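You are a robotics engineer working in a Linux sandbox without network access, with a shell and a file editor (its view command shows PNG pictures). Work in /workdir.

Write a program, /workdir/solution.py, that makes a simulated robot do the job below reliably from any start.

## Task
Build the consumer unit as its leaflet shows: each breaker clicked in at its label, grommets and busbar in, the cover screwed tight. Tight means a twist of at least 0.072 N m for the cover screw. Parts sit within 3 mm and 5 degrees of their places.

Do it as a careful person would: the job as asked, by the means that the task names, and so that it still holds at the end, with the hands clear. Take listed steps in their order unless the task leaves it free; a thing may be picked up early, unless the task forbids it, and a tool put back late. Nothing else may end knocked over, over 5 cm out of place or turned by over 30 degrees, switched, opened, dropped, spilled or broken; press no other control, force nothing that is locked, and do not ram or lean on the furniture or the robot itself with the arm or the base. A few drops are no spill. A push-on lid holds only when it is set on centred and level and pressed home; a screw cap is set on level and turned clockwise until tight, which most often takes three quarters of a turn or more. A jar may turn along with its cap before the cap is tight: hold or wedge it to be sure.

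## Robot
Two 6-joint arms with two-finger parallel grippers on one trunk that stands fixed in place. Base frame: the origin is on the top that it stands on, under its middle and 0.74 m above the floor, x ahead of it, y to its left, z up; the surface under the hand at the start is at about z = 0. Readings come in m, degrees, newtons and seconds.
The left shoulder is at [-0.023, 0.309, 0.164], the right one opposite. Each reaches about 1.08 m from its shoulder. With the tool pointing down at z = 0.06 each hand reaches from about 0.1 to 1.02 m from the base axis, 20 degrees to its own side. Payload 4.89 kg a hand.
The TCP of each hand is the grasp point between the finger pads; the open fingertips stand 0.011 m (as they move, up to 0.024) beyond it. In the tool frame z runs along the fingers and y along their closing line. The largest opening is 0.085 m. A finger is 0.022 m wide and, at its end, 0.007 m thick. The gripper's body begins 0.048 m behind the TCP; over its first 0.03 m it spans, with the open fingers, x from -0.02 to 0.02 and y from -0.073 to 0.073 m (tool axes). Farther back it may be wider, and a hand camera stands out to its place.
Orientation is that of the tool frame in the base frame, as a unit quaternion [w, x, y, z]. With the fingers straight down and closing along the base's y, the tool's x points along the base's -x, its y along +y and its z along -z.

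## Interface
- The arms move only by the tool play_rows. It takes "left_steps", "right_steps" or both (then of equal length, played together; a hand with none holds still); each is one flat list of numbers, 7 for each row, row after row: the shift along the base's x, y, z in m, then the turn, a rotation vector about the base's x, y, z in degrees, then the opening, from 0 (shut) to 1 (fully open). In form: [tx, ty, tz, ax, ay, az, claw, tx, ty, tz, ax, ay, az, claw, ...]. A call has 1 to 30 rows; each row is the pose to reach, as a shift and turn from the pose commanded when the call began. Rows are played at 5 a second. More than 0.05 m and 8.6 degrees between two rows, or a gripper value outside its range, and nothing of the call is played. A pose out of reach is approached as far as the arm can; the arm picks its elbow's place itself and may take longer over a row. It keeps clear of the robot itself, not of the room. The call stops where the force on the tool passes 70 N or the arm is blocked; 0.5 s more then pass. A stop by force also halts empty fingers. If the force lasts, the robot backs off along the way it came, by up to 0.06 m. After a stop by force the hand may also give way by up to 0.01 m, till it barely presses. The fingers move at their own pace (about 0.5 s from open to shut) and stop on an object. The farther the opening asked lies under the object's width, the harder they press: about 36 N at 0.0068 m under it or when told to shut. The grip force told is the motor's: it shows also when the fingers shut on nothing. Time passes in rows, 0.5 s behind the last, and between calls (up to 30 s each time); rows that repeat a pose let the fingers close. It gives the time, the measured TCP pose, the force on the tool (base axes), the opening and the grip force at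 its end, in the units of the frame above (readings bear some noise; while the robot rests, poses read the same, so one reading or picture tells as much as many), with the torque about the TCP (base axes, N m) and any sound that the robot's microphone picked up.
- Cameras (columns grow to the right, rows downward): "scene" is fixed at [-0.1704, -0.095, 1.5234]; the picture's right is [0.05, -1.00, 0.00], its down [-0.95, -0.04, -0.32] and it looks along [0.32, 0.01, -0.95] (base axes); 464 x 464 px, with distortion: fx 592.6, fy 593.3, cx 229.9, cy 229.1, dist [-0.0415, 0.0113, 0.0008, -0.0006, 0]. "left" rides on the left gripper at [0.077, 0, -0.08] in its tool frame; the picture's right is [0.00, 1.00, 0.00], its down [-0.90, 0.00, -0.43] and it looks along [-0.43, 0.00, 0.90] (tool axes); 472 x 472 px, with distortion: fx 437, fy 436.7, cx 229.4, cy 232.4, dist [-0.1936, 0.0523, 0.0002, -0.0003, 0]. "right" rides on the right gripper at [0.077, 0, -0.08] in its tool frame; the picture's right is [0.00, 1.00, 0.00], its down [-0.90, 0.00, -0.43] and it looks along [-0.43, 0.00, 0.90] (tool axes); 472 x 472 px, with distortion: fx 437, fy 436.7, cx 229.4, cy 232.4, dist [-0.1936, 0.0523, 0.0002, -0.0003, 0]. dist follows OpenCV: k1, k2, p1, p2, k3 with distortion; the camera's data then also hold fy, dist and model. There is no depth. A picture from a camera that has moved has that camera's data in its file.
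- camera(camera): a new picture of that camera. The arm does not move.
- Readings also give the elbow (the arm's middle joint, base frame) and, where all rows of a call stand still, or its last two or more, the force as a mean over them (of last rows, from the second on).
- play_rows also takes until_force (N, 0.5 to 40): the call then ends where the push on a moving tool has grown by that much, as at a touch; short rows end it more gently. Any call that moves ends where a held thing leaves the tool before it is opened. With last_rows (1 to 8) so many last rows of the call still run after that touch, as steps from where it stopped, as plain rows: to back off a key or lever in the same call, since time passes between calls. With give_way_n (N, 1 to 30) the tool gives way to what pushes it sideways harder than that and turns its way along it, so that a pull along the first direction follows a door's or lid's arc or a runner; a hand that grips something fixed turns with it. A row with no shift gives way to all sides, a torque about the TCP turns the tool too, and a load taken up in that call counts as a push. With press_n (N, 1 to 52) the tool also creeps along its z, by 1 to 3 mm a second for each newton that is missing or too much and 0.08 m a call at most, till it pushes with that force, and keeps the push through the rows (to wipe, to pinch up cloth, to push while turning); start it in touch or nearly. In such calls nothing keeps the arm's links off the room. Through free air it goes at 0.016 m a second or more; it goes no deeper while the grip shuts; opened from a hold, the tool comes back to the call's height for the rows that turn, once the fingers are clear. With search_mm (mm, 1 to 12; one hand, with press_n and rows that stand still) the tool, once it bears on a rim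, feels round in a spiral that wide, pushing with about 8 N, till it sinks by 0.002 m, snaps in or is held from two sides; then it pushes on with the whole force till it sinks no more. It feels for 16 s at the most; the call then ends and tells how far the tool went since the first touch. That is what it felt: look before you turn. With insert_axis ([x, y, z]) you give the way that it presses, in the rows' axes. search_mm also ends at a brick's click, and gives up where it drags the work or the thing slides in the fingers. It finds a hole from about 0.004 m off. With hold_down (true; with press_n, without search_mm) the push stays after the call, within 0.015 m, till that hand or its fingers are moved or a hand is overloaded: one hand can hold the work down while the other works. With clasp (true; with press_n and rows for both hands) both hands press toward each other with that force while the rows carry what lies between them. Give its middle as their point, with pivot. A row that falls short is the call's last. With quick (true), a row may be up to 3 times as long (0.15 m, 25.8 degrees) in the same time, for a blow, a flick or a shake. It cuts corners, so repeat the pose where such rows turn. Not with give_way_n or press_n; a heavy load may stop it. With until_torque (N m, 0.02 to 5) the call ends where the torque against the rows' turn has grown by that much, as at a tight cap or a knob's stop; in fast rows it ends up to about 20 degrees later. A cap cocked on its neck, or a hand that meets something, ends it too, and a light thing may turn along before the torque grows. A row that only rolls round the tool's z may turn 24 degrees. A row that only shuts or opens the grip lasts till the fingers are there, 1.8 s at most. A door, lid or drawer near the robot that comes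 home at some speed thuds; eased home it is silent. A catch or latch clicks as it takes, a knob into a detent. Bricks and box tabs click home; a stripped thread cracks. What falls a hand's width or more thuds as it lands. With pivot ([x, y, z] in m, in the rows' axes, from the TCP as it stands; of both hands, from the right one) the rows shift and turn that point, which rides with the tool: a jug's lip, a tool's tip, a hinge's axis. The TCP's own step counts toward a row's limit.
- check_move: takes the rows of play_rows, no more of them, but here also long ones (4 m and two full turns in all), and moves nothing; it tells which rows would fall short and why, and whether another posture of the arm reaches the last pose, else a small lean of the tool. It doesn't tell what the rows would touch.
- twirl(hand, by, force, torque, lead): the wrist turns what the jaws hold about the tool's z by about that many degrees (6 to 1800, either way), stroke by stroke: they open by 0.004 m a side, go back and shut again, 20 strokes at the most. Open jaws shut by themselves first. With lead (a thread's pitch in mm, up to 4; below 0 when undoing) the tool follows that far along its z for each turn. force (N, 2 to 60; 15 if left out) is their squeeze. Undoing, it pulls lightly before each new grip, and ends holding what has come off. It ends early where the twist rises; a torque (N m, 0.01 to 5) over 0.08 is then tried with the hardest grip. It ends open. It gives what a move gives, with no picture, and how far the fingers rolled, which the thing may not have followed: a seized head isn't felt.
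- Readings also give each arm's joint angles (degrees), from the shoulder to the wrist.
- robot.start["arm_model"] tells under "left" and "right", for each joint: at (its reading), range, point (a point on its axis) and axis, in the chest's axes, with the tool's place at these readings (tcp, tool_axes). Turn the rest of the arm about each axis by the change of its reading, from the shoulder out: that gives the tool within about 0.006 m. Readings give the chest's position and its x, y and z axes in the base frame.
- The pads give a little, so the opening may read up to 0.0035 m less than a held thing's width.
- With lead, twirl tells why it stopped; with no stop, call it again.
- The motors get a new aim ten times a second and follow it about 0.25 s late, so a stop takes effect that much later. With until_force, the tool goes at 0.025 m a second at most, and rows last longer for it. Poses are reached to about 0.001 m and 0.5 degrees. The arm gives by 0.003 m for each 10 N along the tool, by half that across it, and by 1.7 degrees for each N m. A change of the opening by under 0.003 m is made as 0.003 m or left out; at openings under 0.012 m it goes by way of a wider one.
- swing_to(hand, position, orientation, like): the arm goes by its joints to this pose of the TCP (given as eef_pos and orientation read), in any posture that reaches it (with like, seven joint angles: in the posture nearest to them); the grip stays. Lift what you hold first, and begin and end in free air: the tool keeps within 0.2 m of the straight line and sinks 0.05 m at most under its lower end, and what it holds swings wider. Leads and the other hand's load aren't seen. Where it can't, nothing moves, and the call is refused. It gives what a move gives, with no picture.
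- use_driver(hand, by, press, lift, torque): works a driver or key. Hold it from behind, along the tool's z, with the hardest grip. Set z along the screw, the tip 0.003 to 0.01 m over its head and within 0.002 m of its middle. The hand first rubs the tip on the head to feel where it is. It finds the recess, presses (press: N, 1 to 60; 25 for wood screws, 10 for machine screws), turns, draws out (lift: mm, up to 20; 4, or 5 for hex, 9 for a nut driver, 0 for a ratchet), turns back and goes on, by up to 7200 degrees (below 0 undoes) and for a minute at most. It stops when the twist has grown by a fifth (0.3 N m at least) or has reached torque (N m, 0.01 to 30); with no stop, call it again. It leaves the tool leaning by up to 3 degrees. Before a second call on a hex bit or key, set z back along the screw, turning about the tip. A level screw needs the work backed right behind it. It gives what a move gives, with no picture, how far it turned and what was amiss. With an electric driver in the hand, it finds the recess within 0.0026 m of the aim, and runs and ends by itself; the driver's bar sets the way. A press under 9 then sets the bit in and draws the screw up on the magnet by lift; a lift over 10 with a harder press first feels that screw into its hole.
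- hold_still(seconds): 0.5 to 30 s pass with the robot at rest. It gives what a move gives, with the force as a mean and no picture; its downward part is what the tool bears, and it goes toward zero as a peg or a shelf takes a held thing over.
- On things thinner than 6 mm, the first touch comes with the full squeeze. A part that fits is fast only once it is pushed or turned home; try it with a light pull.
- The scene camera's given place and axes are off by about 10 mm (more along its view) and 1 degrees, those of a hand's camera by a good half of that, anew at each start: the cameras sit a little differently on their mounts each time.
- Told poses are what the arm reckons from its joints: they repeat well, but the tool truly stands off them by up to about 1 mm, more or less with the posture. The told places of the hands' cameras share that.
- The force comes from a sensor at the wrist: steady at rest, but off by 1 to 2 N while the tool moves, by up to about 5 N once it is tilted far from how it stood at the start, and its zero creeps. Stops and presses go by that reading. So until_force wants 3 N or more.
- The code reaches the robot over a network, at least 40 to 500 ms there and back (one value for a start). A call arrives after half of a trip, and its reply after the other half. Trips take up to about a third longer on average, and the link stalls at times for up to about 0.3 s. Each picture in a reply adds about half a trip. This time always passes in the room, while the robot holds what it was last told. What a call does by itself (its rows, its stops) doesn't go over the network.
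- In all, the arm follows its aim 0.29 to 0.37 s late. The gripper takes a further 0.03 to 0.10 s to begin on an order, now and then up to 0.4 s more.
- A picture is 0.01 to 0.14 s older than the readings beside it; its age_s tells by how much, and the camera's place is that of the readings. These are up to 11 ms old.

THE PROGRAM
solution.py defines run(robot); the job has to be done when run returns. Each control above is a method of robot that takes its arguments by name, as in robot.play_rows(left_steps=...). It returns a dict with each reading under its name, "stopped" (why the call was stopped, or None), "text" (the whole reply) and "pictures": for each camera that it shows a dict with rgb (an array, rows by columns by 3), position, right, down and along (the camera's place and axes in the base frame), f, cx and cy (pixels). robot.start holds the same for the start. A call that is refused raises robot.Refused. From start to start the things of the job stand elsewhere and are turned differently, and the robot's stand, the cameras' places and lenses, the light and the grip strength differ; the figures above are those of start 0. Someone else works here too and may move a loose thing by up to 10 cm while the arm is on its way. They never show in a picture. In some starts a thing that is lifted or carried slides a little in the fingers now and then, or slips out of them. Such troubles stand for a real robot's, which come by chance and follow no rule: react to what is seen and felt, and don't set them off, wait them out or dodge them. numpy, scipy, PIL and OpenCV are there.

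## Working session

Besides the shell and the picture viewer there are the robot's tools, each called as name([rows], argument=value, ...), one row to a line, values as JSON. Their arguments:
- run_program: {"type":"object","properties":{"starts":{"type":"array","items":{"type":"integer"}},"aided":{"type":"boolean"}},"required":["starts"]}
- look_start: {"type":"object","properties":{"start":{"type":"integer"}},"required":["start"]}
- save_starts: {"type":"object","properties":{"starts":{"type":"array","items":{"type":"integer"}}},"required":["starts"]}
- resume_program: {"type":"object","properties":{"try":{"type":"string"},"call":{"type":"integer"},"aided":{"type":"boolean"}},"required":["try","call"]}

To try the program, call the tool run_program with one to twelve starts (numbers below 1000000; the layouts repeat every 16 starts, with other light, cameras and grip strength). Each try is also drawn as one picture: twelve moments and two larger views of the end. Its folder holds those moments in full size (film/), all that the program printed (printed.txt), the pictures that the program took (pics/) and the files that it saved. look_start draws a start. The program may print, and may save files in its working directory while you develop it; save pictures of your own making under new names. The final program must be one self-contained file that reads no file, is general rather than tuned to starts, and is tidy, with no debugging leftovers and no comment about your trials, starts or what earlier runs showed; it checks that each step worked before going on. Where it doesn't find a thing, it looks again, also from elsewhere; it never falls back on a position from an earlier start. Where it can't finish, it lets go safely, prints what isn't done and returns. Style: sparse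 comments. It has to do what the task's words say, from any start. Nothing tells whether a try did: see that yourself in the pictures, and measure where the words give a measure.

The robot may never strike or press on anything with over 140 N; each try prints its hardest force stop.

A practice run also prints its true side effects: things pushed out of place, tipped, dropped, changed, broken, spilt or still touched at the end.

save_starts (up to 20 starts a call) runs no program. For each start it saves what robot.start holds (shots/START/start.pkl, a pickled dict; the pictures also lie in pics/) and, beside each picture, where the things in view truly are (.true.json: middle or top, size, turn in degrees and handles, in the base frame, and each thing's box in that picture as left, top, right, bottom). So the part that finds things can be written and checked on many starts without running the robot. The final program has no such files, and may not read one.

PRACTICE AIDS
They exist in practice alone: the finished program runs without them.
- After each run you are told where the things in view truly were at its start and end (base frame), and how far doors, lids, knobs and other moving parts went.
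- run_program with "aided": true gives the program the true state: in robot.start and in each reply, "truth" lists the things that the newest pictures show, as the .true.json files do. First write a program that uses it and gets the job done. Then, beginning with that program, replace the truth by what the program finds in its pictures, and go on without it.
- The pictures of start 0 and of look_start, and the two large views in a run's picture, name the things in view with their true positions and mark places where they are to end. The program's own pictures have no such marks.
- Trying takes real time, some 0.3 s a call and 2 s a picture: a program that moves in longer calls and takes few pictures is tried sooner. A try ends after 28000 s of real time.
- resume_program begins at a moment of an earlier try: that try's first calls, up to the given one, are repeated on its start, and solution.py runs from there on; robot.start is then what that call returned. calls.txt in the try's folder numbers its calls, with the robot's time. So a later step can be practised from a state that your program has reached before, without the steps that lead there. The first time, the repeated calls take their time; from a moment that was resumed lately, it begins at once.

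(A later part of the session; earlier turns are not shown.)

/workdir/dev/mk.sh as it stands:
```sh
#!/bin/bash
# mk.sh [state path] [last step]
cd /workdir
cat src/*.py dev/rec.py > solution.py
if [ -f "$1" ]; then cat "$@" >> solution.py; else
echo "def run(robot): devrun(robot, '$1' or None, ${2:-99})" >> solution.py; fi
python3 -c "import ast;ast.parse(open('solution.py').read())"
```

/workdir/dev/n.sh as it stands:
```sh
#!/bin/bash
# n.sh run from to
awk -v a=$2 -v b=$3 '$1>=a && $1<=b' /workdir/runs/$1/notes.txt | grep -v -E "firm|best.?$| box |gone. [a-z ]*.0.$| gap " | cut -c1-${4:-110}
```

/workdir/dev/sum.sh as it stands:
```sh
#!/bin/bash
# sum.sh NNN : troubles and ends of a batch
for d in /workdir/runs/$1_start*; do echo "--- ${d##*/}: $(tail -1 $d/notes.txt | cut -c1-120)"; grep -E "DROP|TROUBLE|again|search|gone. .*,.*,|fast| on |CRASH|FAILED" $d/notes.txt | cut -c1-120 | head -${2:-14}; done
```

```bash
cd /workdir; cat src/h_bench.py; dev/n.sh 044_start112 100 125 200
```

```text
# ---------------------------------------------------------------- what is on the table

NEARBY, WIDE = spread((6, 6, 0.4), (0.4, 0.4, 5)), (14, 8, 4, 3, 2, 2)


def block_out(x, y, height):
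    return Thing("unseen", Shape([box("grey", x, y, (0, height))], 10000), pose())


def misfits(parts, T, views, others):
    """How unlike each of these parts of one kind the thing at T is; breakers differ by their levers."""
    if parts[0].paint is None:
        return [0] * len(parts)
    shape = breaker_shape(BREAKERS[parts[0].paint][1], "red")
    levers = [contrast(tones(shape, place, views, others), "red", "white") for place in (T, T @ HALF_TURN)]
    return [(max if part.paint == "white" else min)(unlikeness(lever, part.paint) for lever in levers) for part in parts]


def fit_part(part, T, views, others, loyalty=0.0, **options):
    """Like fit, but whichever way round the part shows best; the other way has to win by loyalty."""
    fits = [fit(part.shape, place, views, others=others, **options) for place in part.look_alikes(T)]
    return max(fits, key=lambda f: (f[1] - 0.4) * f[2] + loyalty * (f is fits[0]))


class Bench:
    """The robot, and what it knows of the table."""

    def __init__(self, robot):
        self.robot = robot
        self.arms = [Arm(self, name) for name in HANDS]
        self.things, self.lost, self.specks, self.shunned, self.floor = [], inventory(), [], [], 0.27
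        self.unseen = [block_out((710, 1500), 1500, 420)] + [Thing("foot", FLANGE, pose(a.chain.base)) for a in self.arms]
        self.stands = [MAST[0]] + [Thing("foot", FOOT, pose(arm.chain.base)) for arm in self.arms]

    def obstacles(self):
        return self.things + self.unseen

    def named(self, name):
        return [t for t in self.things if t.name == name]

    def besides(self, *things):
        return [t for t in self.things if t not in things]

    def find_box(self):
        for arm in self.arms:
            for x, y in itertools.product((0.35, 0.2, 0.5), (0, -0.22, 0.22, -0.44, 0.44)):
                view = arm.look_at((x, y, 0), 0.46, angles((10, 25)))
                if view is not None:
                    T, score, count = spot_box(view, np.array([x, y]), 0.1, pose(), 180)
                    if score > 0.6 and count > 200:
                        return T
        raise Trouble("the box is nowhere to be seen")

    def calibrate(self, arm, T):
        views, side = [], np.sign(arm.chain.base[1])
        for sights in (((110, 25), (45, 45), (0, 5), (-45, 45), (-110, 25)), ((80, 15), (20, 30), (-20, 30), (-80, 15))):
            for yaw, lean in sights:
                views.append(arm.look_at(T[:3, 3] + 0.04 * Z, 0.36, angles((lean, 25), side * yaw + np.array([-20, 0, 20]))))
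            views = [v for v in views if v]
            arm.box, score = calibrate(arm.mount, T, views)
            if score > 0.55:
                return views
        raise Trouble(f"the {arm.name} camera's pictures of the box don't agree")

    def sights(self, arm, shifted):
        """Points that this hand looks at to scan its side of the table."""
        points = [self.centre + [x, y, 0] for k, y in enumerate(np.linspace(-0.42, 0.42, 7))
                  for x in ((-0.22, 0.05), (0.05, -0.22))[k % 2]]
        own = points[6:] if arm.name == "left" else points[:6][::-1]
        return [p + shifted * np.array([0.05, 0.03, 0]) for p in own]

    def scan(self, arm, k=0):
        leans = ((0, 15, 30), (20, 30, 5), (30, 15, 0))[k]
        return [v for v in (arm.look_at(p, 0.41, angles(leans)) for p in self.sights(arm, (0, 1, -1)[k])) if v]

    def survey(self):
        T, views = self.find_box(), []
        self.centre = T[:3, 3] * [1, 1, 0]
        self.area = np.array([(-0.06, self.centre[1] - 0.58), (0.67, self.centre[1] + 0.62)])
        for arm in self.arms:
            views += self.calibrate(arm, T) + self.scan(arm)
            T = arm.box
        self.box = Thing("box", BASE, blend(self.arms[0].box, self.arms[1].box, 0.5))
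        self.things = [self.box]
        for k in range(3):
            views += [view for arm in self.arms[::-1] if k for view in self.scan(arm, k)]
            survey = Survey(views, *self.area)
            self.take_stock(survey, k)
            if not self.lost:
                break
        for part in [part for part in self.lost if part.kind.grips]:
            self.search(part)
        self.specks, self.labels = self.likely_screws(survey, 4), self.read_labels(views)
        self.fence()

    def fence(self):
        """From here on the hands may go low, except beyond what has been looked at."""
        for (_, y), s in zip(self.area, (-1, 1)):
            self.unseen += [block_out((160, 1500), (y / MM, s * 2000), 70),
                            block_out((440, 1500), (y / MM - s * 40, s * 2000), 275),
                            block_out(1500, (s * max(abs(y) / MM + 150, 720), s * 2000), 200)]
        self.floor = 0.1

    def place(self, part, T):
        part.T, part.felt = T, False
        self.lost.remove(part)
        self.things.append(part)

    def take_stock(self, survey, depth, hints=()):
        """Places the lost things that the survey shows, the large ones first; the others get their likeliest poses.

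        depth is 0 for the first survey; later ones allow for more."""
        def add(*names, least=0.55):
            lost = {KINDS[name]: [part for part in self.lost if part.kind is KINDS[name]] for name in names}
            wanted = [(kind, kind.plain, kind.rests[:None if depth else kind.usual], len(parts)) for kind, parts in lost.items() if parts]
            best = survey.pick_out(wanted, self.things + self.stands, depth > 0, self.slots() + list(hints))
            found = [thing for score, thing in best if score > least - 0.03 * depth]
            note("   best", *((names, round(s, 2), t.middle.round(3).tolist()) for s, t in best if depth))
            for kind, parts in lost.items():
                seen = [t for t in found if t.name is kind]
                others = [self.things + [t for t in found if t is not thing] for thing in seen]
                costs = [misfits(parts, thing.T, survey.views, rest) for thing, rest in zip(seen, others)]
                for i, k in zip(*linear_sum_assignment(np.reshape(costs, (len(seen), len(parts))))):
                    T = seen[i].T
                    self.place(parts[k], T if kind.twin is None else fit_part(parts[k], T, survey.views, others[i], reaches=(3, 2))[0])
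                for part, (_, thing) in zip((p for p in parts if p in self.lost), (f for f in best if f[1].name is kind and f[1] not in seen)):
                    part.T = thing.T

        survey.forget(self.things if depth else [])
        for name in ("cover", "rack", "holder"):
            add(name, least=0.65)
        survey.forget(self.things)
        add("leaflet")
        add("block")
        for block, driver in itertools.product(self.named("block"), [p for p in self.lost if p.name == "driver"]):
            T, score, _ = fit_part(driver, block.T @ driver.kind.rests[0], survey.views, self.things, reaches=(3, 2))
            note("driver", score)
            if score > 0.4:
                self.place(driver, T)
        survey.forget(self.things if depth else self.named("leaflet") + self.named("driver"))
        add(1, 2, least=0.58)
        if not depth:
            self.things += survey.foreign(self.things + self.stands)
        survey.forget(self.things)
        add("grommet", "busbar", least=0.53)

    def slots(self):
        """Where grommets and busbar may stand in their rack."""
        places = [("grommet", shift(x, 0, 0.008)) for x in (-0.14, -0.08, -0.02)] + [("busbar", shift(0.1, 0, 0.0075))]
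        return [(KINDS[name], T @ place) for rack in self.named("rack") for T in (rack.T, rack.T @ HALF_TURN) for name, place in places]

    def likely_screws(self, survey, most):
        survey.forget(self.things + self.stands)
        specks = [p for _, p in survey.specks(most + 8)]
        return [p for p in specks if ((p[:2] > self.area[0] + 0.06) & (p[:2] < self.area[1] - 0.06)).all()][:most]

    def on_cover(self):
        """Where a screw lies on the cover, if one does."""
        views = self.look_round(carry(self.box.T, LID_Z * Z), 0.28, 3)
        yield from glint_on_cover(self.box.T, views) if views else ()

    def look_round(self, point, distance, count, others=(), views=()):
        """So many pictures of a point from different sides, beginning with the views at hand."""
        def fresh(yaw, lean, _):
            return all(unit(point - v.T[:3, 3]) @ rz(yaw) @ ry(-lean) @ -Z < 0.95 for v in views)

        views = list(views)
        arms = sorted(self.arms, key=lambda a: abs(np.linalg.norm(point - a.chain.base) - 0.45) + 0.15 * a.parked)
        for farther, arm in itertools.product((0, 0.1), arms):
            while len(views) < count and (
                    view := arm.look_at(point, distance + farther, [a for a in angles((20, 35, 5, 50)) if fresh(*a)], others)):
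                views.append(view)
        return views

    def surveys(self, part):
        """Ever wider looks at the table, from where the part was last; with hints at how the lost parts may lie."""
        if part.T is not None:
            last, middle, views = part.T, part.middle * [1, 1, 0] + 0.03 * Z, []
            for distance, count, reach in ((0.3, 3, 0.16), (0.42, 6, 0.23), (0.3, 9, 0.23))[:2 if part.shape is SCREW else 3]:
                views = self.look_round(middle, distance, count, views=views)
                hints = [(part.kind, blend(last, dropped(part.shape, last, self.things), t)) for t in np.linspace(0, 1, 6)]
                if len(views) > 4 and part.shape is not SCREW:
                    edges = loose_edges(views, middle, reach, self.things)
                    hints += [(kind, T) for kind in {p.kind for p in self.lost} for T in fallen_poses(kind.plain, *edges, self.things, views)]
                yield Survey(views, middle[:2] - reach, middle[:2] + reach), hints
        views = []
        for k in (1, 2):
            views += [view for arm in sorted(self.arms, key=lambda a: a.parked) for view in self.scan(arm, k)]
            yield Survey(views, *self.area), []

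    def has_left(self, thing, views):
        """Whether the pictures that show its place all fail to show the thing."""
        scores = []
        for view in views:
            _, score, count = fit(thing.shape, thing.T, [view], NEARBY, reaches=WIDE[1:], others=self.besides(thing))
            scores += [score] if count > 50 else []
            if max(scores, default=0) > 0.48:
                return False
        note("gone?", thing.name, np.array(scores + [0]))
        return len(scores) > 1

    def search(self, part):
        """Finds a part that has gone astray, and any other that is seen to have moved."""
        self.things, self.lost = self.besides(part), [part]
        if part.shape is SCREW and self.find_screw(part, self.specks if part.T is None else [part.middle * [1, 1, 0]]):
            return
        for k, (survey, hints) in enumerate(self.surveys(part)):
            for thing in [t for t in self.things if isinstance(t, Part) and not t.done and t.shape not in (SCREW, LEAFLET_BULK)]:
                if self.has_left(thing, survey.views):
                    self.things.remove(thing)
                    self.lost.append(thing)
            if any(thing.shape is not SCREW for thing in self.lost):
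                self.take_stock(survey, max(1, k), hints)
            if part.shape is SCREW and part in self.lost:
                self.find_screw(part, itertools.chain(self.likely_screws(survey, 3), self.on_cover() if k % 3 == 0 else ()))
            note("search", len(survey.views), [t.name for t in self.lost], part.middle if part.T is not None else "", part.T[2, :3] if part.T is not None else "")
            if not any(thing.kind.grips for thing in self.lost):
                return
        raise Trouble("can't find the " + " and the ".join(thing.name for thing in self.lost))

    def find_screw(self, screw, specks):
        """Has a close look at one speck after the other."""
        for speck in specks:
            self.specks = [p for p in self.specks if np.linalg.norm(p - speck) > 0.008]
            views = self.look_round(speck, 0.22, 2, self.things)
            T, score = lying_screw(speck, views, self.things, 12) if views else (None, 0)
            note("speck", speck, score)
            if score > 0.66:
                self.place(screw, T)
                return True
        return False

    def read_labels(self, views):
        """The middle of each breaker's place along the rail, by the colours of the label strip."""
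        paints, ways, costs = [p for p in BREAKERS for _ in range(BREAKERS[p][1])], np.arange(-81, 82, 18) * MM, []
        for x in ways:
            P = carry(self.box.T, [(x, 0.072, 0.044), (x, 0.072, 0.0505)])
            facing = [v for v in views if unit(v.T[:3, 3] - P[0]) @ self.box.T[:3, 1] < -0.3 and v.sees(P, [self.box]).all()]
            if not facing:
                raise Trouble("the labels can't be read")
            ratio = np.median([np.log(np.divide(*(v.sample(v.project(P))[:, 0] + 1))) for v in facing], 0)
            costs.append([unlikeness(ratio, p) for p in paints])
        labels = np.array(paints)[linear_sum_assignment(costs)[1]]
        return {BREAKERS[p][0]: ways[labels == p].mean() for p in BREAKERS}
103 locate main switch 0.74 [0.76, 0.46, -0.69] 0.25 
106 locate main switch 0.72 [-0.38, 0.15, 0.29] 0.27 
106 down [0.51, -0.03, 0.34] 0.5
110 in hand 0.83 [0.0, -0.16, -0.72] [-0.01, -0.72, -0.06]
112 set [-0.38, -0.26, 1.18]
114 plan main switch right False -0.52 0.71
114 TROUBLE there is no free way for the right arm
114 plan main switch right False 0.12 0.71
114 TROUBLE there is no free way for the right arm
114 plan main switch right False -0.82 1.0
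116 locate main switch 0.75 [-0.03, 0.38, -0.19] 0.28 
119 locate main switch 0.69 [-0.3, -0.59, 0.37] 0.15 
119 down [0.61, 0.56, -0.77] 0.18
124 in hand 0.7 [-0.27, 0.03, -1.0] [0.01, -0.92, -0.24]
```

```bash
cd /workdir; dev/n.sh 044_start100 155 172 200; dev/n.sh 044_start100 332 350 200; cat dev/rec.py
```

```text
155 in hand 0.57 [0.33, -0.24, 0.05] [0.19, -0.09, -0.14]
157 set [-0.05, -0.66, 0.25]
159 plan earth leakage breaker left False -0.0411 0.87
163 STALL [82.2, 38.5, 66.6, 80.8, 107.3, 144.3] [82.9, 39.9, 66.1, 81.3, 107.5, 146.8]
164 TROUBLE the left arm doesn't get through
164 plan earth leakage breaker left False -0.17 0.87
167 locate earth leakage breaker 0.78 [-1.44, -1.9, -0.32] 0.0633 
170 locate earth leakage breaker 0.69 [0.04, -0.28, -0.58] 0.25 
170 down [-0.29, 0.06, -0.21] 0.72
332 press [0.03, 0.29, -0.4] [-1.2, -0.3, 4.0] 
335 seated 0.76 151.8 [0.58, -0.79, 0.87] 0.77
335 == 13 cover 844 672
335 plan cover left True 1.07 1.0
338 locate cover 0.81 [0.99, -0.23, -0.1] 0.12 
340 TROUBLE something is in the way of the cover
347    best (('cover',), np.float64(0.82), [0.41, 0.277, 0.015])
347 search 3 [] [0.41, 0.28, 0.01] [0.0, 0.0, 1.0]
347 plan cover left True 1.09 1.0
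349 locate cover 0.8 [0.06, -0.45, 0.17] 0.32 


# ---- development only: recording
import pickle, time, sys, traceback, glob, os
class Rec:
    def __init__(s, robot, n=0):
        s.r, s.start, s.Refused, s.n = robot, robot.start, robot.Refused, n
        s.f = open('rec.pkl', 'ab'); s.put('start', {}, robot.start); s.log = open('log.txt', 'a'); s.clock = 0; s.truth = robot.start.get('truth')
    def put(s, name, kw, reply):
        r = dict(reply)
        if r.get('pictures'): r['pictures'] = {k: dict(p, rgb=cv2.imencode('.png', np.asarray(p['rgb']))[1]) for k, p in r['pictures'].items()}
        pickle.dump((name, kw, r), s.f); s.f.flush()
    def __getattr__(s, name):
        if name.startswith('__'): raise AttributeError(name)
        def call(**kw):
            s.n += 1
            try: reply = getattr(s.r, name)(**kw)
            except s.Refused as e:
                s.put(name, kw, {'refused': str(e)}); print(s.n, name, 'REFUSED', e, file=s.log, flush=True); raise
            s.put(name, kw, reply); s.clock = reply.get('clock', s.clock); s.truth = reply.get('truth') or s.truth
            h = next((k[:-6] for k in kw if k.endswith('_steps')), kw.get('hand', kw.get('camera')))
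            o = {k: v for k, v in kw.items() if not k.endswith('_steps')}
            t = reply['text']; t = t.split('chest axes')[-1].split('\n', 1)[1:] if 'chest axes' in t else [t]
            print(s.n, s.clock, name, h, len(kw.get(f'{h}_steps', [])) // 7, o, reply.get(f'{h}_eef_pos', ''), reply.get(f'{h}_ft_force', ''), reply.get(f'{h}_finger_gap', ''), ' | '.join(t).replace('\n', ' | ')[:600], file=s.log, flush=True)
            return reply
        return call
def save_state(bench, name):
    r = bench.robot; bench.robot = None
    class P(pickle.Pickler):
        def persistent_id(s, o):
            if isinstance(o, type) and o.__name__ in globals() and globals()[o.__name__] is o: return ('g', o.__name__)
            if isinstance(o, Kind): return ('k', next(k for k, v in KINDS.items() if v is o))
            if isinstance(o, Shape):
                for k, v in globals().items():
                    if v is o: return ('g', k)
    with open('state_%s_%d.pkl' % (name, r.n), 'wb') as f: P(f).dump(bench)
    bench.robot = r
def load_state(path):
    class U(pickle.Unpickler):
        def persistent_load(s, p): return KINDS[p[1]] if p[0] == 'k' else globals()[p[1]]
    b = U(open(path, 'rb')).load()
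    b.__dict__.setdefault('shunned', [])
    for t in b.things: t.__dict__.setdefault('felt', False)
    for a in b.arms: a.__dict__.setdefault('stalls', []); a.__dict__.setdefault('hold', 0.0)
    return b
REC = [None]
def note(*a):
    f = lambda x: np.round(x, 1 if np.abs(x).max() > 3 else 2).tolist() if isinstance(x, np.ndarray) else round(float(x), 4 if abs(x) < .1 else 2) if isinstance(x, (float, np.floating)) else str(x)[:90]
    if REC[0] is not None:
        with open('notes.txt', 'a') as h: print(getattr(REC[0], 'n', ''), *map(f, a), file=h)
def resume(robot, path):
    """continue from a saved state"""
    path = glob.glob('/workdir/runs/' + path)[0]
    r = REC[0] = Rec(robot, int(path.split('_')[-1][:-4])); b = load_state(path); b.robot = r
    for a in b.arms: a.read(robot.start)
    return r, b
def true_of(r, name, p):
    return min((t for t in r.truth or [] if t['name'] == name), key=lambda t: np.linalg.norm(t['centre'] - p), default=None)
def devrun(robot, path=None, last=99):
    t = time.time()
    if path and ',' in path:
        def off(p):
            b = load_state(glob.glob('/workdir/runs/' + p)[0])
            return sum(np.linalg.norm(a.T[:3, 3] - robot.start[a.name + '_eef_pos']) for a in b.arms)
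        path = min(path.split(','), key=off)
    if path: r, b = resume(robot, path); first = int(path.split('state_')[1][:2]) + 1
    else: r = REC[0] = Rec(robot); b = Bench(r); first = 0
    try:
        for k, (name, step) in list(enumerate(steps(b)))[first:last + 1]:
            note('==', k, name, round(r.clock), round(time.time() - t)); step(); save_state(b, '%02d' % k)
        note('== DONE', round(r.clock), round(time.time() - t), round(time.process_time()), __import__('resource').getrusage(0).ru_maxrss // 1000)
    except (Trouble, robot.Refused) as e: note('== FAILED', name, e); print('FAILED', name, e)
    except Exception: note('== CRASH'); open('crash.txt', 'w').write(traceback.format_exc()); print(traceback.format_exc()[-200:]); return
    if last == 99: Work(b).clear_hands()
```

```bash
cd /workdir; sed -n '336,342p' runs/044_start100/log.txt | cut -c1-330; dev/mk.sh; tail -1 solution.py
```

```text
336 849.7 play_rows right 20 {} [-0.1056, -0.2489, 0.5838] [-0.5, 1.3, 0.8] 0.0356 
337 854.9 play_rows left 22 {} [0.3838, 0.2895, 0.1305] [0.4, -0.4, 0.1] 0.0208 
338 854.9 camera left 0 {'camera': 'left'}    taken
339 857.3 play_rows left 5 {'until_force': 20} [0.3852, 0.2894, 0.0975] [0.0, -0.1, 0.7] 0.0208 
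340 860.5 play_rows left 14 {'until_force': 6} [0.3853, 0.2897, 0.0488] [0.2, -0.1, 1.7] 0.0208 stopped in row 13 (left hand): the force on the tool changed by as much as was asked; the commanded pose now lies on the row's line, as far along as the tool got
341 864.4 play_rows left 9 {'until_force': 30} [0.384, 0.2896, 0.1308] [-0.4, -0.3, 0.5] 0.0208 
342 865.9 play_rows left 4 {} [0.3662, 0.3278, 0.225] [-0.2, 0.2, 0.3] 0.0853 
def run(robot): devrun(robot, '' or None, 99)
```

run_program(starts=[102,103,104,105,106,107,110,111], aided=true)

```text
start 102: the program ran to its end; ended at 1576 s after 508 calls; force stops 0; side effects: none; picture: runs/045_start102/film.png
truly, at the start (base frame, m): comb busbar middle [0.12, -0.012, 0.014], turned 89.0 degrees; cable grommet middle [0.142, 0.229, 0.015], turned 0.0 degrees; cable grommet middle [0.327, 0.149, 0.015], turned 155.0 degrees; cable grommet middle [0.174, 0.061, 0.015], turned -52.0 degrees; consumer unit cover middle [0.36, 0.301, 0.013], turned 86.0 degrees; main switch middle [0.508, -0.409, 0.018], turned -46.0 degrees; earth leakage breaker middle [0.117, -0.177, 0.018], turned 95.0 degrees; oven breaker middle [0.377, -0.308, 0.041], turned -97.0 degrees; hob breaker middle [0.366, -0.209, 0.041], turned -107.0 degrees; socket breaker middle [0.379, -0.36, 0.041], turned -96.0 degrees; fan breaker middle [0.175, -0.275, 0.041], turned -84.0 degrees; lighting breaker middle [0.259, -0.211, 0.041], turned -85.0 degrees; blanking piece middle [0.255, -0.369, 0.036], turned -103.0 degrees; cover screw middle [0.164, 0.397, 0.003], turned 156.0 degrees; electric cross screwdriver middle [0.531, -0.278, 0.159], turned -89.0 degrees; way bar (green end pushed in: it drives in; red: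 o middle [0.526, -0.278, 0.108], slid to 0.005 (shut -0.005, open 0.005)
truly, at the end (base frame, m): consumer unit cover middle [0.355, -0.015, 0.09], turned -90.0 degrees; main switch middle [0.355, 0.057, 0.058], turned -90.0 degrees; earth leakage breaker middle [0.355, 0.021, 0.058], turned -90.0 degrees; oven breaker middle [0.355, -0.006, 0.058], turned -90.0 degrees; hob breaker middle [0.355, -0.024, 0.058], turned -90.0 degrees; socket breaker middle [0.355, -0.042, 0.058], turned -90.0 degrees; fan breaker middle [0.355, -0.06, 0.058], turned -90.0 degrees; lighting breaker middle [0.355, -0.078, 0.058], turned -90.0 degrees; blanking piece middle [0.355, -0.096, 0.053], turned 90.0 degrees; cover screw middle [0.355, -0.119, 0.081], turned 151.0 degrees
truly, parts that move: way bar (green end pushed in: it drives in; red: o slides from -5 (shut) to 5 (open) mm: 5 at the start, 5 to 5 on the way, 5 at the end; electric cross screwdriver shaft turns from 0 (shut) to 360 (open) degrees: 0 at the start, 0 to 0 on the way, 0 at the end

start 103: the program ran to its end; ended at 1620 s after 574 calls; force stops 0; side effects: none; picture: runs/045_start103/film.png
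truly, at the start (base frame, m): comb busbar middle [0.136, 0.058, 0.014], turned 91.0 degrees; cable grommet middle [0.105, 0.226, 0.015], turned -38.0 degrees; cable grommet middle [0.097, 0.134, 0.015], turned -11.0 degrees; cable grommet middle [0.174, 0.071, 0.015], turned 156.0 degrees; consumer unit cover middle [0.37, 0.322, 0.013], turned 15.0 degrees; main switch middle [0.443, -0.439, 0.018], turned 93.0 degrees; earth leakage breaker middle [0.192, -0.18, 0.018], turned -128.0 degrees; oven breaker middle [0.281, -0.316, 0.041], turned -68.0 degrees; hob breaker middle [0.351, -0.183, 0.041], turned -98.0 degrees; socket breaker middle [0.337, -0.416, 0.041], turned -97.0 degrees; fan breaker middle [0.176, -0.282, 0.041], turned -100.0 degrees; lighting breaker middle [0.348, -0.244, 0.041], turned -94.0 degrees; blanking piece middle [0.306, -0.369, 0.036], turned -91.0 degrees; electric cross screwdriver middle [0.482, -0.281, 0.159], turned -107.0 degrees; way bar (green end pushed in: it drives in; red: o middle [0.478, -0.28, 0.108], slid to 0.005 (shut -0.005, open 0.005); consumer unit leaflet middle [0.614, 0.015, 0.133], turned -90.0 degrees
truly, at the end (base frame, m): consumer unit cover middle [0.355, -0.015, 0.09], turned -90.0 degrees; main switch middle [0.355, 0.057, 0.058], turned -90.0 degrees; earth leakage breaker middle [0.355, 0.021, 0.058], turned -90.0 degrees; oven breaker middle [0.355, -0.006, 0.058], turned -90.0 degrees; hob breaker middle [0.355, -0.024, 0.058], turned -90.0 degrees; socket breaker middle [0.355, -0.042, 0.058], turned -90.0 degrees; fan breaker middle [0.355, -0.06, 0.058], turned -90.0 degrees; lighting breaker middle [0.355, -0.078, 0.058], turned -90.0 degrees; blanking piece middle [0.355, -0.096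, 0.053], turned -90.0 degrees; cover screw middle [0.355, -0.119, 0.081], turned 132.0 degrees
truly, parts that move: way bar (green end pushed in: it drives in; red: o slides from -5 (shut) to 5 (open) mm: 5 at the start, 5 to 5 on the way, 5 at the end; electric cross screwdriver shaft turns from 0 (shut) to 360 (open) degrees: 0 at the start, 0 to 0 on the way, 0 at the end

start 104: the program ran to its end; ended at 1167 s after 454 calls; force stops 0; side effects: none; picture: runs/045_start104/film.png
truly, at the start (base frame, m): comb busbar middle [0.142, 0.056, 0.005], turned -109.0 degrees; cable grommet middle [0.034, 0.186, 0.015], turned -106.0 degrees; cable grommet middle [0.067, 0.109, 0.015], turned 120.0 degrees; cable grommet middle [0.139, 0.123, 0.015], turned -154.0 degrees; consumer unit cover middle [0.376, 0.305, 0.013], turned -92.0 degrees; main switch middle [0.214, -0.086, 0.018], turned -108.0 degrees; earth leakage breaker middle [0.208, -0.171, 0.018], turned 128.0 degrees; oven breaker middle [0.203, -0.263, 0.041], turned -91.0 degrees; hob breaker middle [0.411, -0.154, 0.041], turned -85.0 degrees; socket breaker middle [0.294, -0.364, 0.041], turned -66.0 degrees; fan breaker middle [0.233, -0.223, 0.041], turned -98.0 degrees; lighting breaker middle [0.389, -0.23, 0.041], turned -78.0 degrees; electric cross screwdriver middle [0.515, -0.219, 0.159], turned -91.0 degrees; consumer unit leaflet middle [0.603, 0.146, 0.133], turned -95.0 degrees; electric cross screwdriver shaft middle [0.516, -0.219, 0.055], turned to 0.0 degrees (shut 0.0, open 360.0); tool block middle [0.516, -0.219, 0.035], turned -91.0 degrees
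truly, at the end (base frame, m): cable grommet middle [0.429, 0.096, 0.067], turned 90.0 degrees; cable grommet middle [0.429, 0.035, 0.067], turned -90.0 degrees; consumer unit cover middle [0.355, 0.035, 0.09], turned -90.0 degrees; main switch middle [0.355, 0.107, 0.058], turned -90.0 degrees; earth leakage breaker middle [0.355, 0.071, 0.058], turned -90.0 degrees; oven breaker middle [0.355, 0.044, 0.058], turned -90.0 degrees; hob breaker middle [0.355, 0.026, 0.058], turned -90.0 degrees; socket breaker middle [0.355, 0.008, 0.058], turned -90.0 degrees; fan breaker middle [0.355, -0.01, 0.058], turned -90.0 degrees; lighting breaker middle [0.355, -0.028, 0.058], turned -90.0 degrees; blanking piece middle [0.355, -0.046, 0.053], turned 90.0 degrees; cover screw middle [0.355, -0.069, 0.081], turned 173.0 degrees; cover screw middle [0.355, 0.139, 0.081], turned -7.0 degrees
truly, parts that move: electric cross screwdriver shaft turns from 0 (shut) to 360 (open) degrees: 0 at the start, 0 to 0 on the way, 0 at the end; way bar (green end pushed in: it drives in; red: o slides from -5 (shut) to 5 (open) mm: 5 at the start, 5 to 5 on the way, 5 at the end

start 105: the program ran to its end; ended at 1199 s after 459 calls; force stops 0; side effects: none; picture: runs/045_start105/film.png
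truly, at the start (base frame, m): comb busbar middle [0.182, -0.067, 0.005], turned 8.0 degrees; cable grommet middle [0.128, 0.14, 0.015], turned -91.0 degrees; cable grommet middle [0.175, 0.071, 0.015], turned -124.0 degrees; consumer unit cover middle [0.378, 0.325, 0.013], turned -85.0 degrees; main switch middle [0.295, -0.41, 0.018], turned 44.0 degrees; earth leakage breaker middle [0.158, -0.141, 0.018], turned -133.0 degrees; oven breaker middle [0.144, -0.228, 0.041], turned -75.0 degrees; hob breaker middle [0.299, -0.155, 0.041], turned -84.0 degrees; socket breaker middle [0.348, -0.307, 0.041], turned -100.0 degrees; fan breaker middle [0.267, -0.227, 0.041], turned -111.0 degrees; lighting breaker middle [0.387, -0.253, 0.041], turned -68.0 degrees; blanking piece middle [0.189, -0.3, 0.036], turned -96.0 degrees; cover screw middle [0.259, 0.364, 0.004], turned 175.0 degrees; cover screw middle [0.142, 0.307, 0.003], turned -107.0 degrees; consumer unit leaflet middle [0.602, 0.105, 0.133], turned -88.0 degrees; electric cross screwdriver middle [0.508, -0.229, 0.159], turned -71.0 degrees
truly, at the end (base frame, m): cable grommet middle [0.429, -0.024, 0.067], turned -90.0 degrees; cable grommet middle [0.429, 0.035, 0.067], turned -90.0 degrees; cable grommet middle [0.429, 0.095, 0.067], turned -90.0 degrees; consumer unit cover middle [0.355, 0.035, 0.09], turned -90.0 degrees; main switch middle [0.355, 0.107, 0.058], turned -90.0 degrees; earth leakage breaker middle [0.355, 0.071, 0.058], turned -90.0 degrees; oven breaker middle [0.355, 0.044, 0.058], turned -90.0 degrees; hob breaker middle [0.355, 0.026, 0.058], turned -90.0 degrees; socket breaker middle [0.355, 0.008, 0.058], turned -90.0 degrees; fan breaker middle [0.355, -0.01, 0.058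], turned -90.0 degrees; lighting breaker middle [0.355, -0.028, 0.058], turned -90.0 degrees; blanking piece middle [0.355, -0.046, 0.053], turned 90.0 degrees; cover screw middle [0.355, -0.069, 0.081], turned 179.0 degrees; cover screw middle [0.355, 0.139, 0.081], turned -25.0 degrees
truly, parts that move: way bar (green end pushed in: it drives in; red: o slides from -5 (shut) to 5 (open) mm: 5 at the start, 5 to 5 on the way, 5 at the end

start 106: the program ran to its end; ended at 1339 s after 511 calls; force stops 0; side effects: none; picture: runs/045_start106/film.png
truly, at the start (base frame, m): comb busbar middle [0.16, -0.05, 0.014], turned 83.0 degrees; cable grommet middle [0.12, 0.23, 0.015], turned 90.0 degrees; cable grommet middle [0.11, 0.147, 0.015], turned 113.0 degrees; cable grommet middle [0.247, 0.092, 0.015], turned -47.0 degrees; consumer unit cover middle [0.341, 0.286, 0.013], turned -90.0 degrees; main switch middle [0.09, -0.161, 0.018], turned -116.0 degrees; earth leakage breaker middle [0.252, -0.164, 0.041], turned -163.0 degrees; oven breaker middle [0.189, -0.317, 0.041], turned -96.0 degrees; hob breaker middle [0.387, -0.206, 0.041], turned -110.0 degrees; socket breaker middle [0.396, -0.415, 0.041], turned -59.0 degrees; fan breaker middle [0.342, -0.299, 0.041], turned -92.0 degrees; lighting breaker middle [0.266, -0.253, 0.041], turned -101.0 degrees; blanking piece middle [0.266, -0.397, 0.036], turned -78.0 degrees; electric cross screwdriver middle [0.482, -0.29, 0.159], turned -84.0 degrees; consumer unit leaflet middle [0.561, 0.027, 0.133], turned -89.0 degrees; way bar (green end pushed in: it drives in; red: o middle [0.478, -0.291, 0.108], slid to 0.005 (shut -0.005, open 0.005)
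truly, at the end (base frame, m): consumer unit cover middle [0.355, -0.014, 0.09], turned -90.0 degrees; main switch middle [0.355, 0.057, 0.058], turned -90.0 degrees; earth leakage breaker middle [0.355, 0.021, 0.058], turned -90.0 degrees; oven breaker middle [0.355, -0.006, 0.058], turned -90.0 degrees; hob breaker middle [0.355, -0.024, 0.058], turned -90.0 degrees; socket breaker middle [0.355, -0.042, 0.058], turned -90.0 degrees; fan breaker middle [0.355, -0.06, 0.058], turned -90.0 degrees; lighting breaker middle [0.355, -0.078, 0.058], turned -90.0 degrees; blanking piece middle [0.355, -0.096, 0.053], turned 90.0 degrees
truly, parts that move: way bar (green end pushed in: it drives in; red: o slides from -5 (shut) to 5 (open) mm: 5 at the start, 5 to 5 on the way, 5 at the end; electric cross screwdriver shaft turns from 0 (shut) to 360 (open) degrees: 0 at the start, 0 to 0 on the way, 0 at the end
FAILED screw 2 can't find the screw

start 107: the program ran to its end; ended at 1469 s after 506 calls; force stops 0; side effects: none; picture: runs/045_start107/film.png
truly, at the start (base frame, m): comb busbar middle [0.094, -0.014, 0.014], turned -74.0 degrees; cable grommet middle [0.147, 0.28, 0.015], turned 123.0 degrees; cable grommet middle [0.147, 0.209, 0.015], turned -80.0 degrees; consumer unit cover middle [0.362, 0.267, 0.013], turned -96.0 degrees; main switch middle [0.482, -0.426, 0.018], turned 27.0 degrees; earth leakage breaker middle [0.142, -0.157, 0.018], turned 19.0 degrees; oven breaker middle [0.306, -0.311, 0.041], turned -82.0 degrees; hob breaker middle [0.361, -0.208, 0.041], turned -70.0 degrees; socket breaker middle [0.328, -0.422, 0.041], turned -95.0 degrees; fan breaker middle [0.186, -0.273, 0.041], turned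 -108.0 degrees; lighting breaker middle [0.392, -0.271, 0.041], turned -89.0 degrees; blanking piece middle [0.186, -0.333, 0.036], turned -109.0 degrees; cover screw middle [0.245, 0.405, 0.003], turned 84.0 degrees; cover screw middle [0.237, 0.284, 0.004], turned -153.0 degrees; consumer unit leaflet middle [0.61, 0.075, 0.133], turned -93.0 degrees; electric cross screwdriver middle [0.491, -0.283, 0.159], turned -101.0 degrees
truly, at the end (base frame, m): cable grommet middle [0.429, 0.045, 0.067], turned 90.0 degrees; cable grommet middle [0.429, -0.015, 0.067], turned 90.0 degrees; cable grommet middle [0.429, -0.075, 0.067], turned -90.0 degrees; consumer unit cover middle [0.355, -0.015, 0.09], turned -90.0 degrees; main switch middle [0.355, 0.057, 0.058], turned -90.0 degrees; earth leakage breaker middle [0.355, 0.021, 0.058], turned -90.0 degrees; oven breaker middle [0.355, -0.006, 0.058], turned -90.0 degrees; hob breaker middle [0.355, -0.024, 0.058], turned -90.0 degrees; socket breaker middle [0.355, -0.042, 0.058], turned -90.0 degrees; fan breaker middle [0.355, -0.06, 0.058], turned -90.0 degrees; lighting breaker middle [0.355, -0.078, 0.058], turned -90.0 degrees; blanking piece middle [0.355, -0.096, 0.053], turned 91.0 degrees; cover screw middle [0.355, 0.089, 0.081], turned -35.0 degrees; cover screw middle [0.355, -0.119, 0.081], turned 124.0 degrees
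truly, parts that move: way bar (green end pushed in: it drives in; red: o slides from -5 (shut) to 5 (open) mm: 5 at the start, 5 to 5 on the way, 5 at the end; electric cross screwdriver shaft turns from 0 (shut) to 360 (open) degrees: 0 at the start, 0 to 0 on the way, 0 at the end

start 110: the program ran to its end; ended at 1326 s after 490 calls; force stops 0; side effects: none; picture: runs/045_start110/film.png
truly, at the start (base frame, m): comb busbar middle [0.125, -0.204, 0.014], turned 132.0 degrees; cable grommet middle [0.118, -0.012, 0.015], turned -158.0 degrees; cable grommet middle [0.176, -0.111, 0.015], turned -113.0 degrees; cable grommet middle [0.06, -0.169, 0.015], turned -105.0 degrees; consumer unit cover middle [0.378, 0.077, 0.013], turned 113.0 degrees; main switch middle [0.414, -0.521, 0.041], turned -89.0 degrees; earth leakage breaker middle [0.216, -0.383, 0.018], turned 176.0 degrees; oven breaker middle [0.203, -0.524, 0.041], turned -82.0 degrees; hob breaker middle [0.438, -0.411, 0.041], turned -84.0 degrees; socket breaker middle [0.388, -0.582, 0.041], turned -112.0 degrees; lighting breaker middle [0.362, -0.46, 0.041], turned -96.0 degrees; blanking piece middle [0.246, -0.582, 0.036], turned -92.0 degrees; consumer unit leaflet middle [0.612, -0.16, 0.133], turned -89.0 degrees; air vent middle [0.387, 0.298, 0.052], turned -90.0 degrees
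truly, at the end (base frame, m): comb busbar middle [0.32, -0.232, 0.068], turned -90.0 degrees; consumer unit cover middle [0.356, -0.215, 0.09], turned -90.0 degrees; main switch middle [0.355, -0.143, 0.058], turned -90.0 degrees; earth leakage breaker middle [0.355, -0.179, 0.058], turned -90.0 degrees; oven breaker middle [0.355, -0.206, 0.058], turned -90.0 degrees; hob breaker middle [0.355, -0.224, 0.058], turned -90.0 degrees; socket breaker middle [0.355, -0.242, 0.058], turned -90.0 degrees; fan breaker middle [0.355, -0.26, 0.058], turned -90.0 degrees; lighting breaker middle [0.355, -0.278, 0.058], turned -90.0 degrees; blanking piece middle [0.355, -0.296, 0.053], turned 90.0 degrees
truly, parts that move: way bar (green end pushed in: it drives in; red: o slides from -5 (shut) to 5 (open) mm: 5 at the start, 5 to 5 on the way, 5 at the end; electric cross screwdriver shaft turns from 0 (shut) to 360 (open) degrees: 0 at the start, -4648.2 to 0 on the way, -4648.2 at the end

start 111: the program ran to its end; ended at 1307 s after 512 calls; force stops 0; side effects: none; picture: runs/045_start111/film.png
truly, at the start (base frame, m): comb busbar middle [0.187, -0.122, 0.014], turned -179.0 degrees; cable grommet middle [0.077, 0.11, 0.015], turned 39.0 degrees; cable grommet middle [0.131, 0.148, 0.015], turned 77.0 degrees; cable grommet middle [0.111, 0.058, 0.015], turned -94.0 degrees; consumer unit cover middle [0.355, 0.27, 0.013], turned -90.0 degrees; main switch middle [0.359, -0.322, 0.041], turned -94.0 degrees; earth leakage breaker middle [0.031, -0.141, 0.018], turned -66.0 degrees; oven breaker middle [0.143, -0.272, 0.041], turned -69.0 degrees; hob breaker middle [0.495, -0.175, 0.041], turned -89.0 degrees; socket breaker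 middle [0.255, -0.414, 0.041], turned -81.0 degrees; fan breaker middle [0.269, -0.196, 0.041], turned -106.0 degrees; lighting breaker middle [0.381, -0.22, 0.041], turned -94.0 degrees; blanking piece middle [0.213, -0.36, 0.036], turned -81.0 degrees; electric cross screwdriver middle [0.517, -0.307, 0.159], turned -112.0 degrees; way bar (green end pushed in: it drives in; red: o middle [0.513, -0.305, 0.108], slid to 0.005 (shut -0.005, open 0.005); electric cross screwdriver shaft middle [0.518, -0.307, 0.055], turned to 0.0 degrees (shut 0.0, open 360.0)
truly, at the end (base frame, m): cable grommet middle [0.429, -0.015, 0.067], turned 90.0 degrees; cable grommet middle [0.429, -0.075, 0.067], turned 89.0 degrees; cable grommet middle [0.429, 0.045, 0.067], turned -90.0 degrees; consumer unit cover middle [0.355, -0.015, 0.09], turned -90.0 degrees; main switch middle [0.355, 0.057, 0.058], turned -90.0 degrees; earth leakage breaker middle [0.355, 0.021, 0.058], turned -90.0 degrees; oven breaker middle [0.355, -0.006, 0.058], turned -90.0 degrees; hob breaker middle [0.355, -0.024, 0.058], turned -90.0 degrees; socket breaker middle [0.355, -0.042, 0.058], turned -90.0 degrees; fan breaker middle [0.355, -0.06, 0.058], turned -90.0 degrees; lighting breaker middle [0.355, -0.078, 0.058], turned -90.0 degrees; blanking piece middle [0.355, -0.096, 0.053], turned 90.0 degrees; cover screw middle [0.355, -0.119, 0.081], turned 132.0 degrees; cover screw middle [0.355, 0.089, 0.081], turned -129.0 degrees
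truly, parts that move: way bar (green end pushed in: it drives in; red: o slides from -5 (shut) to 5 (open) mm: 5 at the start, 5 to 5 on the way, 5 at the end; electric cross screwdriver shaft turns from 0 (shut) to 360 (open) degrees: 0 at the start, 0 to 0 on the way, 0 at the end
```

```bash
cd /workdir; dev/sum.sh 045 | cut -c1-200; grep -h "drive " runs/045_*/notes.txt | cut -c1-200; grep use_driver runs/045_start110/log.txt | cut -c1-600;  grep use_driver runs/045_start111/log.txt | cut -c1-600
```

```text
--- 045_start102: 506 == DONE 1568 927 137 380
321 search [-1.6, 2.3, 60.0] [-0.7, 0.1, 0.2]
328 search [0.0, 3.3, -0.4] [-0.3, 0.2, -0.4]
367 search [-0.3, -1.46, -1.39] [0.6, -5.9, 1.4]
--- 045_start103: 572 == DONE 1612 1277 409 379
102 search [-0.23, -0.26, 0.28] [-0.6, 0.1, 0.6]
127 TROUBLE the main switch has moved
135 search 3 [] [0.53, -0.44, 0.02] [1.0, 0.0, -0.01]
157 TROUBLE the main switch slipped
163 search 3 [] [0.54, -0.48, 0.02] [1.0, -0.0, -0.01]
182 search 3 [] [0.54, -0.44, 0.02] [1.0, 0.0, -0.01]
--- 045_start104: 452 == DONE 1160 759 105 371
275 search [0.92, 2.35, 1.03] [-0.4, -0.5, 1.0]
--- 045_start105: 457 == DONE 1192 779 117 372
288 TROUBLE something is in the way of the busbar
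295 search 3 [] [0.12, -0.09, 0.0] [0.0, 1.0, -0.0]
--- 045_start106: 510 == FAILED screw 2 can't find the screw
320 search [-0.98, 0.57, -0.06] [0.0, 0.5, -1.9]
337 TROUBLE the screw has moved
353 search 3 [] [0.16, 0.33, 0.0] [-0.98, 0.0, 0.18]
470 search 14 ['screw']  
510 search 26 ['screw']  
510 == FAILED screw 2 can't find the screw
--- 045_start107: 504 == DONE 1462 919 130 372
299 TROUBLE the busbar slipped
306 search 3 [] [0.08, -0.02, 0.0] [-0.0, 1.0, 0.0]
326 search 3 [] [0.12, -0.04, 0.0] [0.0, 1.0, -0.0]
--- 045_start110: 488 == DONE 1319 834 123 377
116 search [0.24, -0.79, 0.14] [0.4, 2.3, -0.5]
--- 045_start111: 510 == DONE 1300 854 154 382
83 search [-0.17, -0.32, 0.79] [1.3, -0.2, 1.0]
290 search [-1.9, 0.4, 5.1] [0.6, -0.3, 1.0]
346 TROUBLE the screw has moved
410 TROUBLE the screw has moved
425 search 3 [] [0.15, 0.3, 0.0] [-0.98, 0.0, 0.18]
493 drive the twist has grown click [-1.9, 1.5, -16.0]
499 drive the twist has grown click [-1.5, -0.8, -16.3]
559 drive the twist has grown click [0.3, 3.2, -16.0]
565 drive the twist has grown click [0.2, 1.6, -16.2]
439 drive the twist has grown click [-2.2, 1.4, -16.3]
445 drive the twist has grown click [-1.4, -0.3, -16.7]
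444 drive the twist has grown click [-3.0, 1.9, -14.6]
450 drive the twist has grown click [-3.7, 1.4, -14.1]
473 drive the twist has grown click [-1.3, 0.6, -11.1]
478 drive the twist has grown click [-2.2, -1.9, -10.9]
483 drive the twist has grown  [-1.2, 0.6, -11.1]
488 drive the twist has grown click, click [0.5, -1.6, -11.6]
494 drive the twist has grown click [-2.3, -4.1, -17.1]
475 drive the twist has grown click [-2.7, 3.9, -15.3]
481 drive the twist has grown click [-2.1, 1.9, -15.1]
497 drive the twist has grown click [0.4, 0.0, -15.3]
503 drive the twist has grown click [-3.4, -2.4, -15.8]
475 1263.7 use_driver right 0 {'hand': 'right', 'by': 5400, 'press': 10, 'lift': 4, 'torque': 0.1} [0.3534, -0.3148, 0.2943] [-0.4, 0.5, -8.1] 0.042 heard: click | turned: 0.0 | stopped: the twist has grown
481 1299.5 use_driver right 0 {'hand': 'right', 'by': 5400, 'press': 10, 'lift': 4, 'torque': 0.1} [0.3534, -0.1087, 0.2942] [-0.5, 0.4, -7.2] 0.042 heard: click | turned: 0.0 | stopped: the twist has grown
497 1247.4 use_driver right 0 {'hand': 'right', 'by': 5400, 'press': 10, 'lift': 4, 'torque': 0.1} [0.3559, -0.1191, 0.2952] [-0.3, -0.3, -6.9] 0.0421 heard: click | turned: 0.0 | stopped: the twist has grown
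503 1282.2 use_driver right 0 {'hand': 'right', 'by': 5400, 'press': 10, 'lift': 4, 'torque': 0.1} [0.3524, 0.0862, 0.295] [0.2, -0.2, -6.1] 0.0421 heard: click | turned: 0.0 | stopped: the twist has grown
```

```bash
cd /workdir; dev/n.sh 045_start106 375 520 170
```

```text
375 speck [0.32, 0.32, 0.0] 0.79
375 plan screw left True 0.97 1.0
377    free 0.79
377 locate screw 0.77 [0.0, 0.0, 0.0] 0.0 
380    free 0.79
380 locate screw 0.72 [0.8, -2.0, 0.0] 0.0 
383 down [0.08, -0.09, -1.06] 0.25
391 level -0.78 toward [-0.0, -0.98]
394 probe [0.0, 0.0] [0.0, -0.2, -3.2]
400 probe [0.0, 0.6] [0.5, 0.33, 0.0]
406 probe [-0.8, -0.6] [-1.3, -0.4, -3.1]
410 probe [-0.6, -1.0] [-0.5, -1.0, -7.6]
412 == 15 screw 2 1122 711
418 speck [0.34, -0.26, 0.0] 0.14
422 speck [0.22, 0.37, 0.0] 0.53
456 speck [0.22, 0.37, 0.0] 0.63
460 speck [0.38, 0.46, 0.0] 0.37
464 speck [0.38, 0.43, 0.0] 0.3
470 dark 0.0467 -96 35
470 search 14 ['screw']  
500 speck [0.22, 0.37, 0.0] 0.6
506 speck [0.38, 0.46, 0.0] 0.39
510 speck [0.38, 0.43, 0.0] 0.31
510 search 26 ['screw']  
510 == FAILED screw 2 can't find the screw
```

```bash
cd /workdir/dev; cat pv.py; python3 pv.py 045_start106:420,422,454,456,498,500; cat ../src/e_screw.py; dev=1; ./n.sh 045_start107 462 506 170
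```

```text
# pv.py run:call,call ... : raw pictures
from ins import *
ims=[]
for a in sys.argv[1:]:
    d,cs=a.split(':'); recs=records(d)
    try: n0=int(open(f'/workdir/runs/{d}/log.txt').readline().split()[0])-1
    except Exception: n0=0
    for c in map(int,cs.split(',')):
        c=min((k+n0 for k,x in enumerate(recs) if x[0]=='camera'),key=lambda k:abs(k-c+.1)); n,kw,r=recs[c-n0]; p=list(decode(r)['pictures'].values())[0]; im=cv2.resize((255*(np.asarray(p['rgb'])[...,::-1]/255)**.8).astype(np.uint8),(400,400),interpolation=cv2.INTER_AREA)
        cv2.putText(im,f'{d[4:]} {c}',(5,20),0,.6,(0,255,255),2); ims.append(im)
while len(ims)>4 and len(ims)%4: ims.append(0*ims[0])
cv2.imwrite('/workdir/v/a.png',np.vstack([np.hstack(ims[i:i+4]) for i in range(0,len(ims),4)]))


# ---------------------------------------------------------------- seeing screws

def screw_outline(T, eye):
    """Points around a screw's silhouette, and the way out at each."""
    sight = unit(carry(inv(T), eye))
    side = unit(np.cross(Z, sight))
    front = np.cross(side, Z) * np.sign(sight[2])
    marks = [(s * r * side + z * Z, s * side) for r, low, high in ((2.25, -13.6, 0), (4.3, 0, 3.8))
             for z in np.arange(low + 0.5, high) for s in (-1, 1)]
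    for r, z, way, hidden in ((1.95, -13.8, -1, 0), (3.8, 3.8, 1, 0), (4.3, 0, -1, 2.75)):
        for t in np.arange(0.4 - r, r, 0.9):
            if abs(t) >= hidden:
                d = math.sqrt(r * r - t * t)
                marks.append((t * side - way * d * front + z * Z, t * abs(sight[2]) * side + way * max(d, 0.2 * r) * Z))
    points, out = np.array(marks).transpose(1, 0, 2)
    return carry(T, points * MM), unit(out) @ T[:3, :3].T


def match_screw(poses, shifts, views, others=()):
    """Of these poses and shifts, the one with the best outline, glints within and calm without; and its score."""
    scores, middle = np.zeros((len(poses), len(shifts))), carry(poses[0], SCREW.centre)
    for view in views:
        light = np.log(view.rgb.mean(2) + 12)
        busy = cv2.GaussianBlur(np.abs(light - cv2.GaussianBlur(light, (0, 0), 1.5)), (0, 0), 0.8)
        chart = np.dstack([cv2.Sobel(light, -1, 1, 0) / 8, cv2.Sobel(light, -1, 0, 1) / 8, busy / (busy + 0.015)])
        slide = (view.project(middle + shifts) - view.project(middle))[:, None]
        scale = view.f[0] * MM / np.linalg.norm(middle - view.T[:3, 3])
        for row, T in zip(scores, poses):
            points, out = screw_outline(T, view.T[:3, 3])
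            shown, uv = view.sees(points, others), view.project(points)
            if shown.sum() >= 12:
                uv, out = uv[shown], unit(view.project(points + 1e-4 * out) - uv)[shown]
                on, within, without = (cv2.remap(chart, np.float32(uv + mm * scale * out + slide), None, cv2.INTER_LINEAR)
                                       for mm in (0, -1.2, 1.8))
                step = np.abs((on[..., :2] * out).sum(-1))
                row += (step / (step + 0.04) + 0.5 * (within[..., 2] - without[..., 2])).sum(1) / (0.3 * len(shown) + 0.7 * len(uv))
    i, k = np.unravel_index(scores.argmax(), scores.shape)
    return pose(shifts[k]) @ poses[i], scores[i, k] / len(views)


def lattice(reach, step):
    ticks = np.arange(-reach, reach + step / 2, step) * MM
    return np.array([(x, y, 0) for x in ticks for y in ticks])


SCREW_LYING = pose((0, 0, 0.0041), ry(79.5))


def lying_screw(near, views, others, reach, yaw=None):
    """The pose and the score of a screw that lies within reach (mm) of a point, on the table or on the cover."""
    def turned(point, headings):
        rest = shift(z=LID_Z * (near[2] > 0.08)) @ pose(-carry(SCREW_LYING, SCREW.centre) * [1, 1, 0]) @ SCREW_LYING
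        return [pose(point * [1, 1, 0], rz(a)) @ rest for a in headings]

    T, _ = match_screw(turned(near, range(0, 360, 8) if yaw is None else [yaw]), lattice(reach, 0.6), views, others)
    yaws = heading(T[:3, 2]) + np.arange(-9, 10, 1.5) if yaw is None else [yaw]
    return match_screw(turned(carry(T, SCREW.centre), yaws), lattice(1, 0.2), views, others)


def glint_on_cover(T, views):
    """The place of a glinting, untinted thing on the open parts of the cover of the box at T, if there is one."""
    x, y = np.mgrid[-112:113, -71:72]
    grid, charts = carry(T, np.dstack([x * MM, y * MM, np.full(x.shape, LID_Z + 0.002)])), []
    blank = (((np.abs(x) > 93) | (np.abs(y) > 44)) & (np.hypot(np.abs(x) - HOLES[1] / MM, y) > 8)
             & ((y > -47) | (np.abs(x + 78) > -0.6 * (y + 42))))
    for view in views:
        light = np.log(view.sample(view.project(grid)) + 8)
        tint = light[..., 0] - light[..., 2]
        busy = np.abs(light - cv2.GaussianBlur(light, (0, 0), 2))[..., 0] * (tint < np.median(tint) + 0.2)
        charts.append(cv2.GaussianBlur(busy * blank, (0, 0), 3))
    chart = np.median(charts, 0)
    note("dark", chart.max(), x.ravel()[chart.argmax()], y.ravel()[chart.argmax()])
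    return grid[chart == chart.max()][:int(chart.max() > 0.05)]
464 locate driver 0.62 [-0.28, -1.28, 0.05] 0.82 
467 locate driver 0.6 [-0.65, 0.57, -0.88] 0.47 
467 down [-0.17, 1.17, 1.27] 0.44
471 in hand 0.53 [-1.37, -0.37, 0.11] [0.16, -0.22, 0.23]
473 drive the twist has grown click [-1.3, 0.6, -11.1]
476 in hand 0.53 [-0.43, -0.77, 0.11] [0.15, -0.17, 0.04]
478 drive the twist has grown click [-2.2, -1.9, -10.9]
481 in hand 0.53 [-0.69, 0.04, 0.14] [-0.05, -0.16, 0.03]
483 drive the twist has grown  [-1.2, 0.6, -11.1]
486 in hand 0.52 [-0.87, -0.38, -0.08] [0.16, -0.27, 0.03]
488 drive the twist has grown click, click [0.5, -1.6, -11.6]
492 in hand 0.6 [0.4, -0.4, 5.9] [0.04, 0.11, -0.35]
494 drive the twist has grown click [-2.3, -4.1, -17.1]
498 in hand 0.6 [0.17, 0.05, 0.03] [0.07, 0.03, -0.05]
499 home [0.3, 0.4, 52.8]
502 home [3.7, 0.3, -0.8]
504 == DONE 1462 919 130 372
```

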